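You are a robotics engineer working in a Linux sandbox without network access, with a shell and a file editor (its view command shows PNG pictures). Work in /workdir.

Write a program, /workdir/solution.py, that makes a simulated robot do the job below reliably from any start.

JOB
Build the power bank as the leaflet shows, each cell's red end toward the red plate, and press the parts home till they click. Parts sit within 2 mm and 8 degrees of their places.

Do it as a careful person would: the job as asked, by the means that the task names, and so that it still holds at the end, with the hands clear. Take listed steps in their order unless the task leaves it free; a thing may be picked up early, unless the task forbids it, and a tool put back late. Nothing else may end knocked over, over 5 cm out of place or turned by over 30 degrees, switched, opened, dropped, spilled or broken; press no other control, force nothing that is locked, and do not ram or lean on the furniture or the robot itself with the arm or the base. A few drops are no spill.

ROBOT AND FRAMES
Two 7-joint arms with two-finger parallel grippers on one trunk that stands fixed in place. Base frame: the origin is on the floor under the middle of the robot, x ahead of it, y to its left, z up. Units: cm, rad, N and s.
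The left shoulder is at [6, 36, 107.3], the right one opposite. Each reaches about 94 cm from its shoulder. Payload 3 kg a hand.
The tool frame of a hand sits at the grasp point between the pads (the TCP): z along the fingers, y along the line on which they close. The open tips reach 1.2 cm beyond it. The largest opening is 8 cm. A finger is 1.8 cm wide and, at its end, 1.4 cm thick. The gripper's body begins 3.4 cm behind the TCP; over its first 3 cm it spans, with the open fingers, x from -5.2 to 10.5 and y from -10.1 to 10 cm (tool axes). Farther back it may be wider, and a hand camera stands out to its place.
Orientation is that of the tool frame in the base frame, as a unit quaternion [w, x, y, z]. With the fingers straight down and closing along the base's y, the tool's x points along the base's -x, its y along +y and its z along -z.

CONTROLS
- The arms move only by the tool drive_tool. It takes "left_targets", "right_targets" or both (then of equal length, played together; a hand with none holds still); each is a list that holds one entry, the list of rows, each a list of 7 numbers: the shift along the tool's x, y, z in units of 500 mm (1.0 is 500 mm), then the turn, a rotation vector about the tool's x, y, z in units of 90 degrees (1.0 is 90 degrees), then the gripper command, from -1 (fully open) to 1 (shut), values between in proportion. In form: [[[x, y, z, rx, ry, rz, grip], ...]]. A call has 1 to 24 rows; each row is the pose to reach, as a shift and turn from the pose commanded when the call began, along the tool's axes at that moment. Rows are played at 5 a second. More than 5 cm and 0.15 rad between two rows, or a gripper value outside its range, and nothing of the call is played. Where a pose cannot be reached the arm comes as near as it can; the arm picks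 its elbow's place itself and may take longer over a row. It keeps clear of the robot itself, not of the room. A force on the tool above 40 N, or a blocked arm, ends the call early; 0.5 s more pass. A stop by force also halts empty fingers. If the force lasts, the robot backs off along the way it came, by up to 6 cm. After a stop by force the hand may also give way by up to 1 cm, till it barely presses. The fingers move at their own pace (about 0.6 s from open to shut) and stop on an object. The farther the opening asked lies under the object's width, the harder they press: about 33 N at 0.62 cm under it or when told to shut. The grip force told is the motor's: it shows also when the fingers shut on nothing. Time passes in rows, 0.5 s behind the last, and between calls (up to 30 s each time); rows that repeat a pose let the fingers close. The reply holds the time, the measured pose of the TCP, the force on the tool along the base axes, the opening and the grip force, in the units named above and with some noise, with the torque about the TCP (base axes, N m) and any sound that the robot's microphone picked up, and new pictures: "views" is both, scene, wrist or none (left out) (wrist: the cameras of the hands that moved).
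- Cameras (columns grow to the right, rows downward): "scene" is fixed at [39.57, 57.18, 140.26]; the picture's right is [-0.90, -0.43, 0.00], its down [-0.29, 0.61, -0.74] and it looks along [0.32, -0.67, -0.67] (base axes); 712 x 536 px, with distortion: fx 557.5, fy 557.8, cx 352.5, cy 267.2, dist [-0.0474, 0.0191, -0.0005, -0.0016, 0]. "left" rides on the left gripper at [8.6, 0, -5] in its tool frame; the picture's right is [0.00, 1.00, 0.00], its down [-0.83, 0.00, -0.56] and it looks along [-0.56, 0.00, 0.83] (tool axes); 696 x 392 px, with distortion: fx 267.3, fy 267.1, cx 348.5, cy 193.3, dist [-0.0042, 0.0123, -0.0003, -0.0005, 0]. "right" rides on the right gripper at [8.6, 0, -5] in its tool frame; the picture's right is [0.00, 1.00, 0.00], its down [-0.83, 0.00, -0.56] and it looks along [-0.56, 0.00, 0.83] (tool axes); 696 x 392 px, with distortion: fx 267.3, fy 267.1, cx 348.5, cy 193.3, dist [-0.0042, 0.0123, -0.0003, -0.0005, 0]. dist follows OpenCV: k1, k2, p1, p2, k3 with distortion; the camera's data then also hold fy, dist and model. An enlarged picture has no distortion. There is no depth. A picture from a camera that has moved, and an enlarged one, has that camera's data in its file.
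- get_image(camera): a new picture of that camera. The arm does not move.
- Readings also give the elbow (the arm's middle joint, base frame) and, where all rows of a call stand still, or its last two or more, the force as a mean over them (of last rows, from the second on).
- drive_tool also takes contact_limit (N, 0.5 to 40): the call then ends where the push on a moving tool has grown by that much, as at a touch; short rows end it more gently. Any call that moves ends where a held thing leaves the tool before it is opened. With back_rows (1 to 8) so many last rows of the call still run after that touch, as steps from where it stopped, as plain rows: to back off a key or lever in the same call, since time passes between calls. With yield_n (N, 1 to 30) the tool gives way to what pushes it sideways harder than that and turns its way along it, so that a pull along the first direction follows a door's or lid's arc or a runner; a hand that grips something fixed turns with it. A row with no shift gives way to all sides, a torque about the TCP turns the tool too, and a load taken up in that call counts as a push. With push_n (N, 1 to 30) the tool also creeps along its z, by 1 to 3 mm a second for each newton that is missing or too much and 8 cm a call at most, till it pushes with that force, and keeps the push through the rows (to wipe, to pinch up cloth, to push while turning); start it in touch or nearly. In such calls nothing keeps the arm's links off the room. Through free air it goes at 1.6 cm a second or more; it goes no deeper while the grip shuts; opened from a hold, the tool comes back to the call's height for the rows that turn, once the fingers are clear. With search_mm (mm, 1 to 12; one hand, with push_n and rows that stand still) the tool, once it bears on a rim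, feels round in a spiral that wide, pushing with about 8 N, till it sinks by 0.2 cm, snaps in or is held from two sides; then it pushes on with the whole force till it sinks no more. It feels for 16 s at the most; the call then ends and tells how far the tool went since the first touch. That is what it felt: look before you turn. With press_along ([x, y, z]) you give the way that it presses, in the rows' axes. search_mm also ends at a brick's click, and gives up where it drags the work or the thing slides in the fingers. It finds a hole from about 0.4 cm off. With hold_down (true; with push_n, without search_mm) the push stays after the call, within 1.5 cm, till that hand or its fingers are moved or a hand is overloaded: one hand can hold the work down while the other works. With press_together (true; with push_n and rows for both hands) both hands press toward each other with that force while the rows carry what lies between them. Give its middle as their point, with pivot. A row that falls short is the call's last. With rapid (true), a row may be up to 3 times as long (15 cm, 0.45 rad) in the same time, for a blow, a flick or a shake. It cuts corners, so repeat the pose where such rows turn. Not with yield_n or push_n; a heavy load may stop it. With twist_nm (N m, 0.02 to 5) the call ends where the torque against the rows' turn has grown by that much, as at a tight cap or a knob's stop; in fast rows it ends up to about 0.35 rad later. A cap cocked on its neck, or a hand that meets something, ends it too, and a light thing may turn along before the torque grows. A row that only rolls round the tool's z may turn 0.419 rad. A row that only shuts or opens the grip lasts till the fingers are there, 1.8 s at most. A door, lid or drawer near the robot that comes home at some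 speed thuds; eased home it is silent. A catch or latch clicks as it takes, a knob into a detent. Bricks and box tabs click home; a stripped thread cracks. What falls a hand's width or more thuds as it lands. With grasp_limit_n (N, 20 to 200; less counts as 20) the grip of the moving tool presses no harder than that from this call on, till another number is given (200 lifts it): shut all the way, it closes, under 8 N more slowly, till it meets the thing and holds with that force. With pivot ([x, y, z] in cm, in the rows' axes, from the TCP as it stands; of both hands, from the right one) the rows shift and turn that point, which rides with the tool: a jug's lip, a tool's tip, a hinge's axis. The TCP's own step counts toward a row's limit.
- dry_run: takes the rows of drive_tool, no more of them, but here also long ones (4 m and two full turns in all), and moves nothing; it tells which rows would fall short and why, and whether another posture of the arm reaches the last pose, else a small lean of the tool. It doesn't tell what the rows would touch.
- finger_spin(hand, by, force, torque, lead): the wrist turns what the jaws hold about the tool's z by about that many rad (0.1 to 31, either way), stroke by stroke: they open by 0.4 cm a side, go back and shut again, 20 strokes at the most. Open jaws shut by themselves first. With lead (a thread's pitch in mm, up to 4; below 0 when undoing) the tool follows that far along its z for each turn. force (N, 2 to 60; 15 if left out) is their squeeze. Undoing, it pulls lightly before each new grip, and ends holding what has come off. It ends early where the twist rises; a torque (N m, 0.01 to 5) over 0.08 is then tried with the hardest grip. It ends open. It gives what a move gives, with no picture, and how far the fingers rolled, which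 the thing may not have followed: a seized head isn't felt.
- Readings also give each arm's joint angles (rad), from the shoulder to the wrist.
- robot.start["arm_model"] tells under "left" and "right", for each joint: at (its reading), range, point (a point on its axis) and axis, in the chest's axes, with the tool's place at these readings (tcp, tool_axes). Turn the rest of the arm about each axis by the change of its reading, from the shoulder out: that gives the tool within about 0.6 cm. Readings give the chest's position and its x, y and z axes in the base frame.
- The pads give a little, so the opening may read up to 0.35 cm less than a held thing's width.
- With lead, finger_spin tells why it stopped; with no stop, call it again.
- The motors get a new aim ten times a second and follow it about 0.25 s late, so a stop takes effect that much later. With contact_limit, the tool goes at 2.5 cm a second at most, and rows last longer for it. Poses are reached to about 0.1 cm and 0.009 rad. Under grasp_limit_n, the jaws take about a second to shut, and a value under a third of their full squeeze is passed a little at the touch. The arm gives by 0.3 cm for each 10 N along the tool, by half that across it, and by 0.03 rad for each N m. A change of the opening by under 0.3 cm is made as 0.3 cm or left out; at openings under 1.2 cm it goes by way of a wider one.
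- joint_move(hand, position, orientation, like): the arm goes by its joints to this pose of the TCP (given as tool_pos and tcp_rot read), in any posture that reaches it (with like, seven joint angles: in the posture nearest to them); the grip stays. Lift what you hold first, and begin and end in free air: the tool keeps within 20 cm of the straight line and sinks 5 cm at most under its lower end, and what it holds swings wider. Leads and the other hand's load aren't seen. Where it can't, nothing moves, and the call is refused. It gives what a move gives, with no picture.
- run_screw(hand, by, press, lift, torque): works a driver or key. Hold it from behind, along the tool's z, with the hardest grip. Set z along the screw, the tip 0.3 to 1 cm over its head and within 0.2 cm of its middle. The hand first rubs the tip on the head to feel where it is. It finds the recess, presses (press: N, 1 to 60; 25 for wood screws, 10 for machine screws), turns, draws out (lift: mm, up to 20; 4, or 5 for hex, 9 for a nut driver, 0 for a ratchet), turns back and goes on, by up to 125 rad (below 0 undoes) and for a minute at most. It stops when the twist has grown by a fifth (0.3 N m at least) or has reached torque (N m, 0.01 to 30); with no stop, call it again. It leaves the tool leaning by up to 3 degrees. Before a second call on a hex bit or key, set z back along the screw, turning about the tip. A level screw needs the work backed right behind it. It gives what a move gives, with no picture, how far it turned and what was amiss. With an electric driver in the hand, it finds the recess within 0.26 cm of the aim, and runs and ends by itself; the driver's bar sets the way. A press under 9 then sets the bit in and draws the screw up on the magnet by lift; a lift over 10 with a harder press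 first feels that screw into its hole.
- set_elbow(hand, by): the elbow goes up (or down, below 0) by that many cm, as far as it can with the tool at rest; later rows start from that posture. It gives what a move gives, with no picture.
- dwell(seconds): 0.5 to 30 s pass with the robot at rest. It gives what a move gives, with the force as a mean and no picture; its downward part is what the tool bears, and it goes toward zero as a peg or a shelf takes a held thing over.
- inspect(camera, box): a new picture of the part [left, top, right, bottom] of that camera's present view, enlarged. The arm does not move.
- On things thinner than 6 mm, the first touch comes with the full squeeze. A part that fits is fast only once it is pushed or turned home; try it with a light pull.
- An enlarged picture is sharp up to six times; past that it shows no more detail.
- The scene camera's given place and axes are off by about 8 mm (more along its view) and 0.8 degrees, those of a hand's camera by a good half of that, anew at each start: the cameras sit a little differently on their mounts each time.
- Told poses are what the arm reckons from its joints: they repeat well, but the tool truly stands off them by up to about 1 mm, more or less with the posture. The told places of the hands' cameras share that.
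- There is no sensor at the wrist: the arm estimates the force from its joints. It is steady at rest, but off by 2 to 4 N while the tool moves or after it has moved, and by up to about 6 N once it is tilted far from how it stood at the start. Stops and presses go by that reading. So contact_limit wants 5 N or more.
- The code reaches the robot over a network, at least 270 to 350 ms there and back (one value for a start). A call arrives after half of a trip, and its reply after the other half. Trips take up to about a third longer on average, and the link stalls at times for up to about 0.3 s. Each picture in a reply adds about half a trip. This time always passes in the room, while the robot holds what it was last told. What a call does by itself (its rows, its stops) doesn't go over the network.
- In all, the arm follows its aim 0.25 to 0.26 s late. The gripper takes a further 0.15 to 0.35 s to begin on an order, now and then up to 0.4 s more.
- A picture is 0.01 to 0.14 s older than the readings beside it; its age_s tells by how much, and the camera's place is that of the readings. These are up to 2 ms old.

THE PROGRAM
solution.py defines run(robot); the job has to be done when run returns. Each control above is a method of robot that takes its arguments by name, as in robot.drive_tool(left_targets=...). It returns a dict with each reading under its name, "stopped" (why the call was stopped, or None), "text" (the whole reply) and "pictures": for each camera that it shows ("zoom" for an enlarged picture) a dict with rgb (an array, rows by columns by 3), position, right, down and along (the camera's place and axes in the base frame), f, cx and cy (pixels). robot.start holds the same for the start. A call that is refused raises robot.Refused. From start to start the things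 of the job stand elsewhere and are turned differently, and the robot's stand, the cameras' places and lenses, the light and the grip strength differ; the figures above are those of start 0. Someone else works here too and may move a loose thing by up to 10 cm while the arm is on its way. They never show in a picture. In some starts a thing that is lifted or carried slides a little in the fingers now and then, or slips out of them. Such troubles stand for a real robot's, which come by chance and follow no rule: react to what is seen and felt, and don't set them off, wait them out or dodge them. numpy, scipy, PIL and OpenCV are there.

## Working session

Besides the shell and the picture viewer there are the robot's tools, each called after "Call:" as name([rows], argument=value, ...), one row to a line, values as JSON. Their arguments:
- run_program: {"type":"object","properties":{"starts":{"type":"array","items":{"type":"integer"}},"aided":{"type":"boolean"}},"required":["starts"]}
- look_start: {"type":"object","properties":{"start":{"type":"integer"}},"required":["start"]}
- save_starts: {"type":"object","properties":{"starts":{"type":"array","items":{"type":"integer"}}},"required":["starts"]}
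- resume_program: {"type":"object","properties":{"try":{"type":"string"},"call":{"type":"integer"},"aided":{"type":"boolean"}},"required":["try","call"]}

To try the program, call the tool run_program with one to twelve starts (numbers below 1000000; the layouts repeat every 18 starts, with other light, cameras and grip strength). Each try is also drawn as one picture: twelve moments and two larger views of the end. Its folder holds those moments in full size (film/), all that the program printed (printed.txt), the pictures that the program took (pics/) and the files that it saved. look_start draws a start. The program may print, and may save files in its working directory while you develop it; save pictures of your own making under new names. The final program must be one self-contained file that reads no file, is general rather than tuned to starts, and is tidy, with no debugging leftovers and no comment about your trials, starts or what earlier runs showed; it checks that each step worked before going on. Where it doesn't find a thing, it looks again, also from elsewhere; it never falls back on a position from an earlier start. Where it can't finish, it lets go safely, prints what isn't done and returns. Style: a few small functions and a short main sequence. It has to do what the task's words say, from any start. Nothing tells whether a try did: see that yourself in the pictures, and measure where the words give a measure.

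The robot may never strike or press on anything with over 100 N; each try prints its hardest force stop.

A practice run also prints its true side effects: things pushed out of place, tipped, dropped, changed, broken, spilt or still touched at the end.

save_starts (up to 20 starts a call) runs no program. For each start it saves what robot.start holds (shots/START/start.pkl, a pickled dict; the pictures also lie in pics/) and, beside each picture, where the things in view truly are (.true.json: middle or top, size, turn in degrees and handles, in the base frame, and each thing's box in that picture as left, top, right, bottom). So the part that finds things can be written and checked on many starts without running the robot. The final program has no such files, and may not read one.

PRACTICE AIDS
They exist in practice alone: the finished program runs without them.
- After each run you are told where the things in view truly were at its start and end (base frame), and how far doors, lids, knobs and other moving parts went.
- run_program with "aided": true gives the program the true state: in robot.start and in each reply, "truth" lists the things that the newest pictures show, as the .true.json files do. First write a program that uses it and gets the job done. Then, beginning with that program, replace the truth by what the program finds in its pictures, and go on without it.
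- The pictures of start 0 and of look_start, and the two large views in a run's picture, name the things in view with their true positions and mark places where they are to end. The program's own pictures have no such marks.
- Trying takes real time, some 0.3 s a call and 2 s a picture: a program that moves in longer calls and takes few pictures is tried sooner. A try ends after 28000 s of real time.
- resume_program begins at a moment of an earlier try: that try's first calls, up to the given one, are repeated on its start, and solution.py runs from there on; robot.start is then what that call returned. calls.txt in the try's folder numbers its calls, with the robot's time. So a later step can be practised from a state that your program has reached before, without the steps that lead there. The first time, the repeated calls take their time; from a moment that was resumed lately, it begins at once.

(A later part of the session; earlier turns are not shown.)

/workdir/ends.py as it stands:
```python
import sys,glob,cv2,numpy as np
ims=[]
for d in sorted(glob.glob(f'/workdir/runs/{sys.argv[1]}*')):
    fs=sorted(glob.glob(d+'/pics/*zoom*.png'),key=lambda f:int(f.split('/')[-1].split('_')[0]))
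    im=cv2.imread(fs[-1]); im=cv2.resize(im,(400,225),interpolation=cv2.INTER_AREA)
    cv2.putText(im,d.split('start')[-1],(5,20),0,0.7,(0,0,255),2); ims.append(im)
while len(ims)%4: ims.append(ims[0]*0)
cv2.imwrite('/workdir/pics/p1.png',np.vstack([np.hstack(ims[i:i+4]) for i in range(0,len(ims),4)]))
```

```bash
cd /workdir && python3 ends.py 057_ && for d in runs/056_* runs/057_*; do echo "== $d"; cat $d/printed.txt; done; ls runs/057_start214; cmp solution.py final_056.py && echo same; grep -nE "open\(|pickle|imwrite|truth|start ?[0-9]{1,3}\b" solution.py
```

```text
== runs/056_start206
Trying again: the cell is not where it was
Trying again: the right arm was stopped: stopped in row 9 (right hand): the held thing left the tool; the commanded pose is now the measured one
The power bank is built.
== runs/056_start207
The power bank is built.
== runs/056_start208
Trying again: the clamp is not where it was
The power bank is built.
== runs/056_start209
The power bank is built.
== runs/056_start210
Trying again: the left arm was stopped: stopped in row 13 (left hand): the held thing left the tool; the commanded pose is now the measured one
The power bank is built.
== runs/056_start211
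Trying again: the left arm was stopped: stopped in row 4 (left hand): the held thing left the tool; the commanded pose is now the measured one
The power bank is built.
== runs/056_start212
Trying again: the clamp is not where it was
The power bank is built.
== runs/056_start213
Trying again: the cell is not where it was
The power bank is built.
== runs/057_start214
Trying again: the left arm was stopped: stopped in row 3 (left hand): the held thing left the tool; the commanded pose is now the measured one
The power bank is built.
== runs/057_start215
The power bank is built.
== runs/057_start216
Trying again: the right arm was stopped: stopped in row 5 (right hand): the held thing left the tool; the commanded pose is now the measured one
The power bank is built.
== runs/057_start217
Trying again: no clamp was found
The power bank is built.
== runs/057_start218
The power bank is built.
== runs/057_start219
Trying again: the cell is not where it was
Trying again: the left arm was stopped: stopped in row 11 (left hand): the held thing left the tool; the commanded pose is now the measured one
The power bank is built.
== runs/057_start220
Trying again: the cell is not where it was
The power bank is built.
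== runs/057_start221
Trying again: the left arm was stopped: stopped in row 7 (left hand): the held thing left the tool; the commanded pose is now the measured one
The power bank is built.
calls.txt
film
film.png
pics
printed.txt
solution.py
same
```

View /workdir/pics/p1.png

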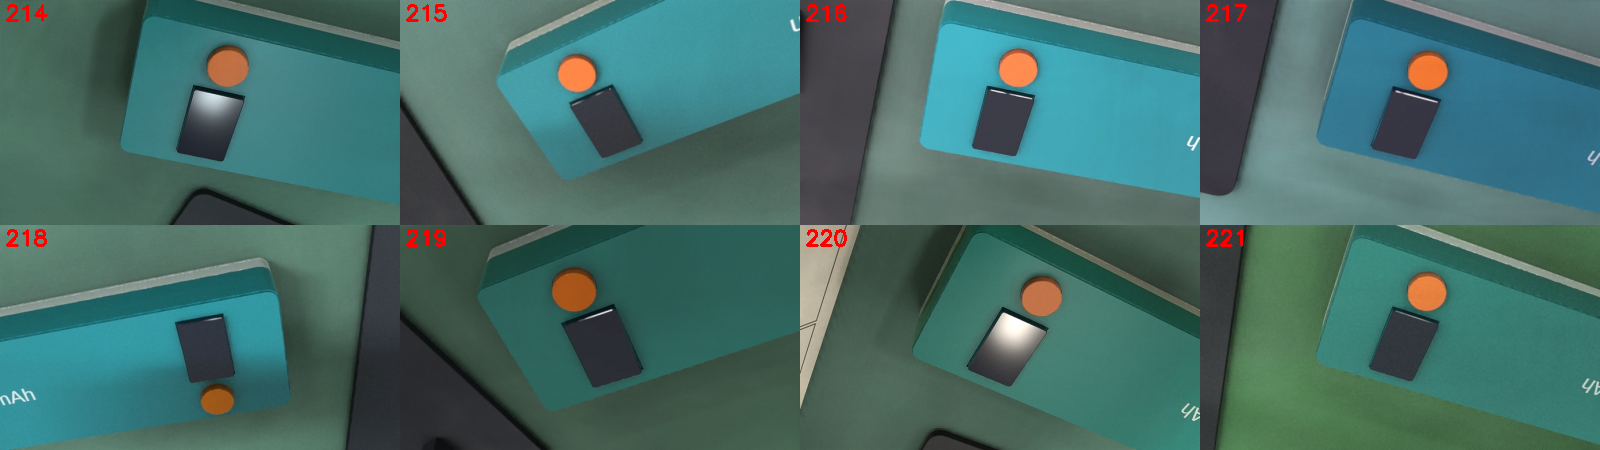

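View /workdir/runs/057_start220/film.png

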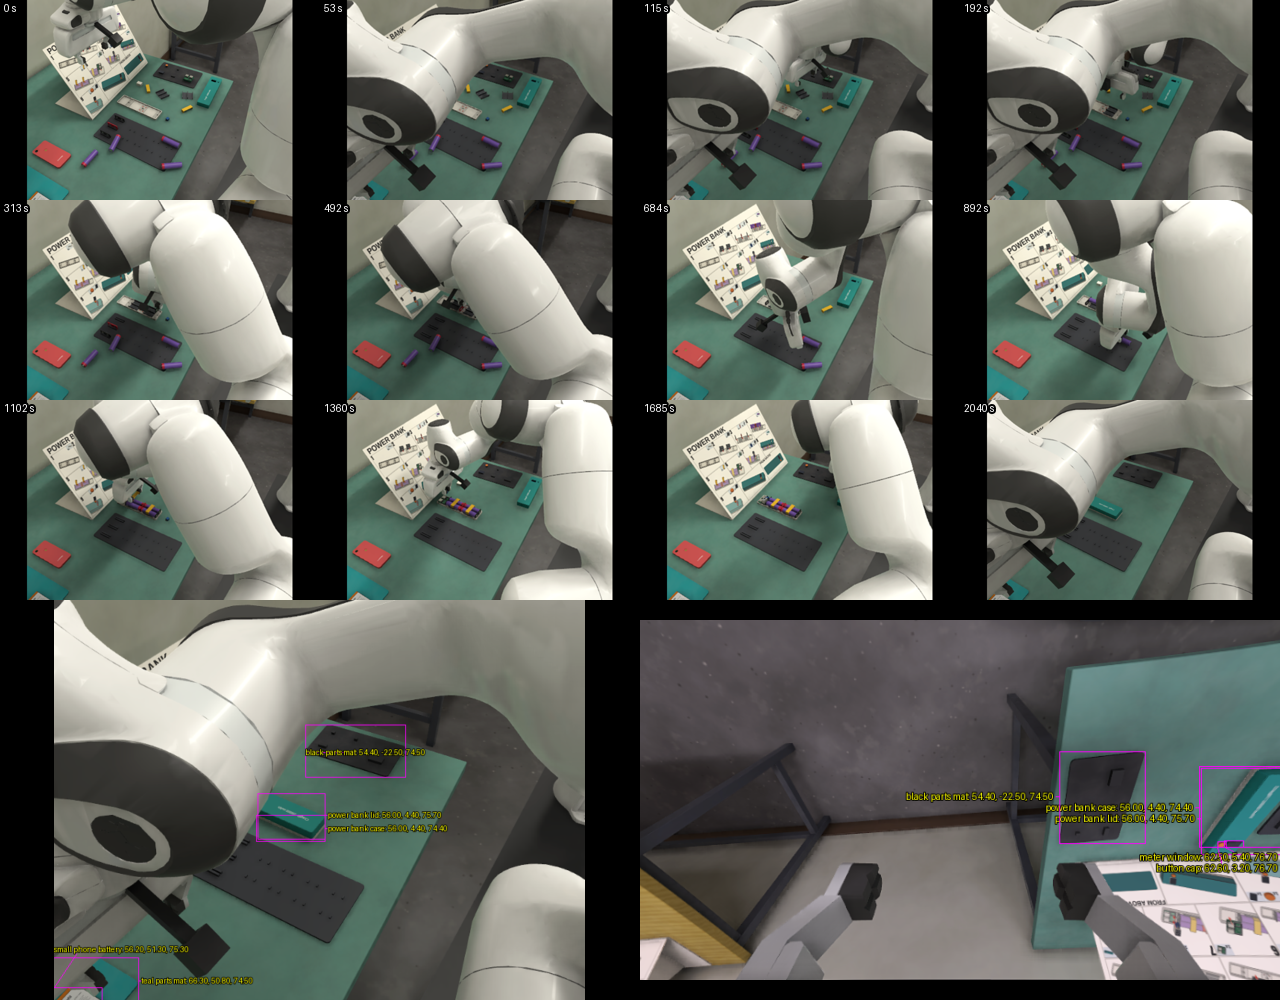

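Call:
run_program(starts=[222,223])

```text
start 222: the program ran to its end; ended at 1920 s after 743 calls; force stops 0; side effects: none; picture: runs/058_start222/film.png
truly, at the start (base frame, cm): power bank case middle [58.9, 1.7, 74.8], turned -89.0 degrees; minus plate middle [67.7, 26.1, 75.7], turned -86.0 degrees; plus plate middle [68.0, 21.9, 75.7], turned -86.0 degrees; minus plate middle [68.2, 17.7, 75.7], turned -86.0 degrees; cell cradle middle [46.6, 6.0, 74.9], turned -90.0 degrees; lithium cell middle [44.5, 26.2, 75.7], turned 96.0 degrees; lithium cell middle [57.1, 36.7, 75.3], turned -15.0 degrees; cell cradle middle [70.2, 8.5, 74.9], turned 167.0 degrees; lithium cell middle [67.6, 36.8, 75.3], turned 6.0 degrees; lithium cell middle [53.6, 30.8, 75.3], turned -31.0 degrees; control board middle [57.9, -14.3, 76.0], turned -88.0 degrees; cell clamp middle [71.3, -2.0, 74.9], turned 96.0 degrees; cell clamp middle [66.9, 2.8, 74.9], turned -90.0 degrees; charge meter middle [71.2, -3.8, 75.5], turned -83.0 degrees; switch block middle [52.6, 6.4, 74.9], turned 6.0 degrees; power bank lid middle [46.3, -12.7, 75.3], turned -80.0 degrees
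truly, at the end (base frame, cm): power bank case middle [58.7, 1.2, 74.8], turned -89.0 degrees; minus plate middle [58.8, -3.8, 75.5], turned -89.0 degrees; plus plate middle [58.7, 3.0, 75.5], turned -89.0 degrees; minus plate middle [58.5, 9.9, 75.5], turned -89.0 degrees; lithium cell middle [57.7, -0.4, 75.6], turned 91.0 degrees; cell cradle middle [58.8, -0.4, 75.1], turned 91.0 degrees; lithium cell middle [59.9, -0.4, 75.6], turned 92.0 degrees; lithium cell middle [59.7, 6.4, 75.6], turned -88.0 degrees; control board middle [58.8, -6.0, 75.1], turned -89.0 degrees; cell clamp middle [58.6, 6.5, 76.2], turned 92.0 degrees; cell clamp middle [58.7, -0.4, 76.2], turned -89.0 degrees; charge meter middle [59.4, -5.3, 75.9], turned -90.0 degrees; switch block middle [57.5, -5.3, 75.9], turned 92.0 degrees; power bank lid middle [58.7, 1.2, 76.1], turned -89.0 degrees; meter window middle [59.6, -5.2, 77.1], turned -89.0 degrees; button cap middle [57.4, -5.3, 77.1], turned -28.0 degrees
The power bank is built.

start 223: the program ran to its end; ended at 1825 s after 712 calls; force stops 0; side effects: none; picture: runs/058_start223/film.png
truly, at the start (base frame, cm): power bank case middle [60.5, -6.1, 73.5], turned -95.0 degrees; minus plate middle [67.5, 18.1, 74.5], turned -92.0 degrees; plus plate middle [67.4, 13.9, 74.5], turned -92.0 degrees; minus plate middle [67.3, 9.8, 74.5], turned -92.0 degrees; cell cradle middle [51.2, -1.4, 73.6], turned 83.0 degrees; lithium cell middle [63.9, 24.6, 74.0], turned -150.0 degrees; lithium cell middle [70.4, 1.1, 74.0], turned 147.0 degrees; cell cradle middle [67.5, -6.5, 73.6], turned -110.0 degrees; lithium cell middle [56.5, 25.5, 74.0], turned 4.0 degrees; lithium cell middle [47.6, 14.8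, 74.4], turned 153.0 degrees; control board middle [55.5, -23.1, 74.8], turned -100.0 degrees; cell clamp middle [74.0, -9.0, 73.7], turned 95.0 degrees; cell clamp middle [74.5, -15.8, 73.7], turned 158.0 degrees; charge meter middle [56.5, -1.1, 73.8], turned -91.0 degrees; switch block middle [58.2, -30.5, 74.0], turned -29.0 degrees; power bank lid middle [45.2, -14.7, 74.0], turned -82.0 degrees
truly, at the end (base frame, cm): power bank case middle [60.7, -6.3, 73.5], turned -95.0 degrees; minus plate middle [60.2, -11.3, 74.3], turned -95.0 degrees; plus plate middle [60.8, -4.5, 74.3], turned -95.0 degrees; minus plate middle [61.4, 2.3, 74.3], turned -95.0 degrees; cell cradle middle [61.1, -1.1, 73.8], turned 85.0 degrees; lithium cell middle [60.0, -1.0, 74.4], turned -95.0 degrees; lithium cell middle [59.4, -7.7, 74.4], turned 84.0 degrees; cell cradle middle [60.5, -7.9, 73.8], turned -95.0 degrees; lithium cell middle [62.1, -1.2, 74.4], turned -95.0 degrees; lithium cell middle [61.6, -7.9, 74.4], turned 85.0 degrees; control board middle [60.0, -13.4, 73.9], turned -95.0 degrees; cell clamp middle [61.1, -1.1, 75.0], turned 86.0 degrees; cell clamp middle [60.5, -7.9, 75.0], turned -96.0 degrees; charge meter middle [60.7, -12.8, 74.6], turned 83.0 degrees; power bank lid middle [60.7, -6.3, 74.8], turned -95.0 degrees; meter window middle [60.8, -12.8, 75.8], turned -95.0 degrees
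The power bank is built.
```

```bash
cd /workdir && python3 ends.py 058_ && cmp solution.py final_056.py && echo same; grep -l "left the tool" runs/05[678]_*/printed.txt | wc -l
```

```text
same
7
```

View /workdir/pics/p1.png

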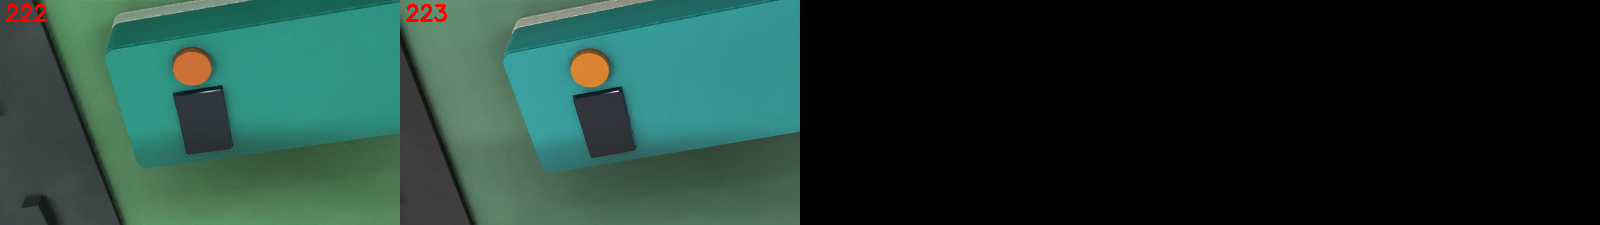

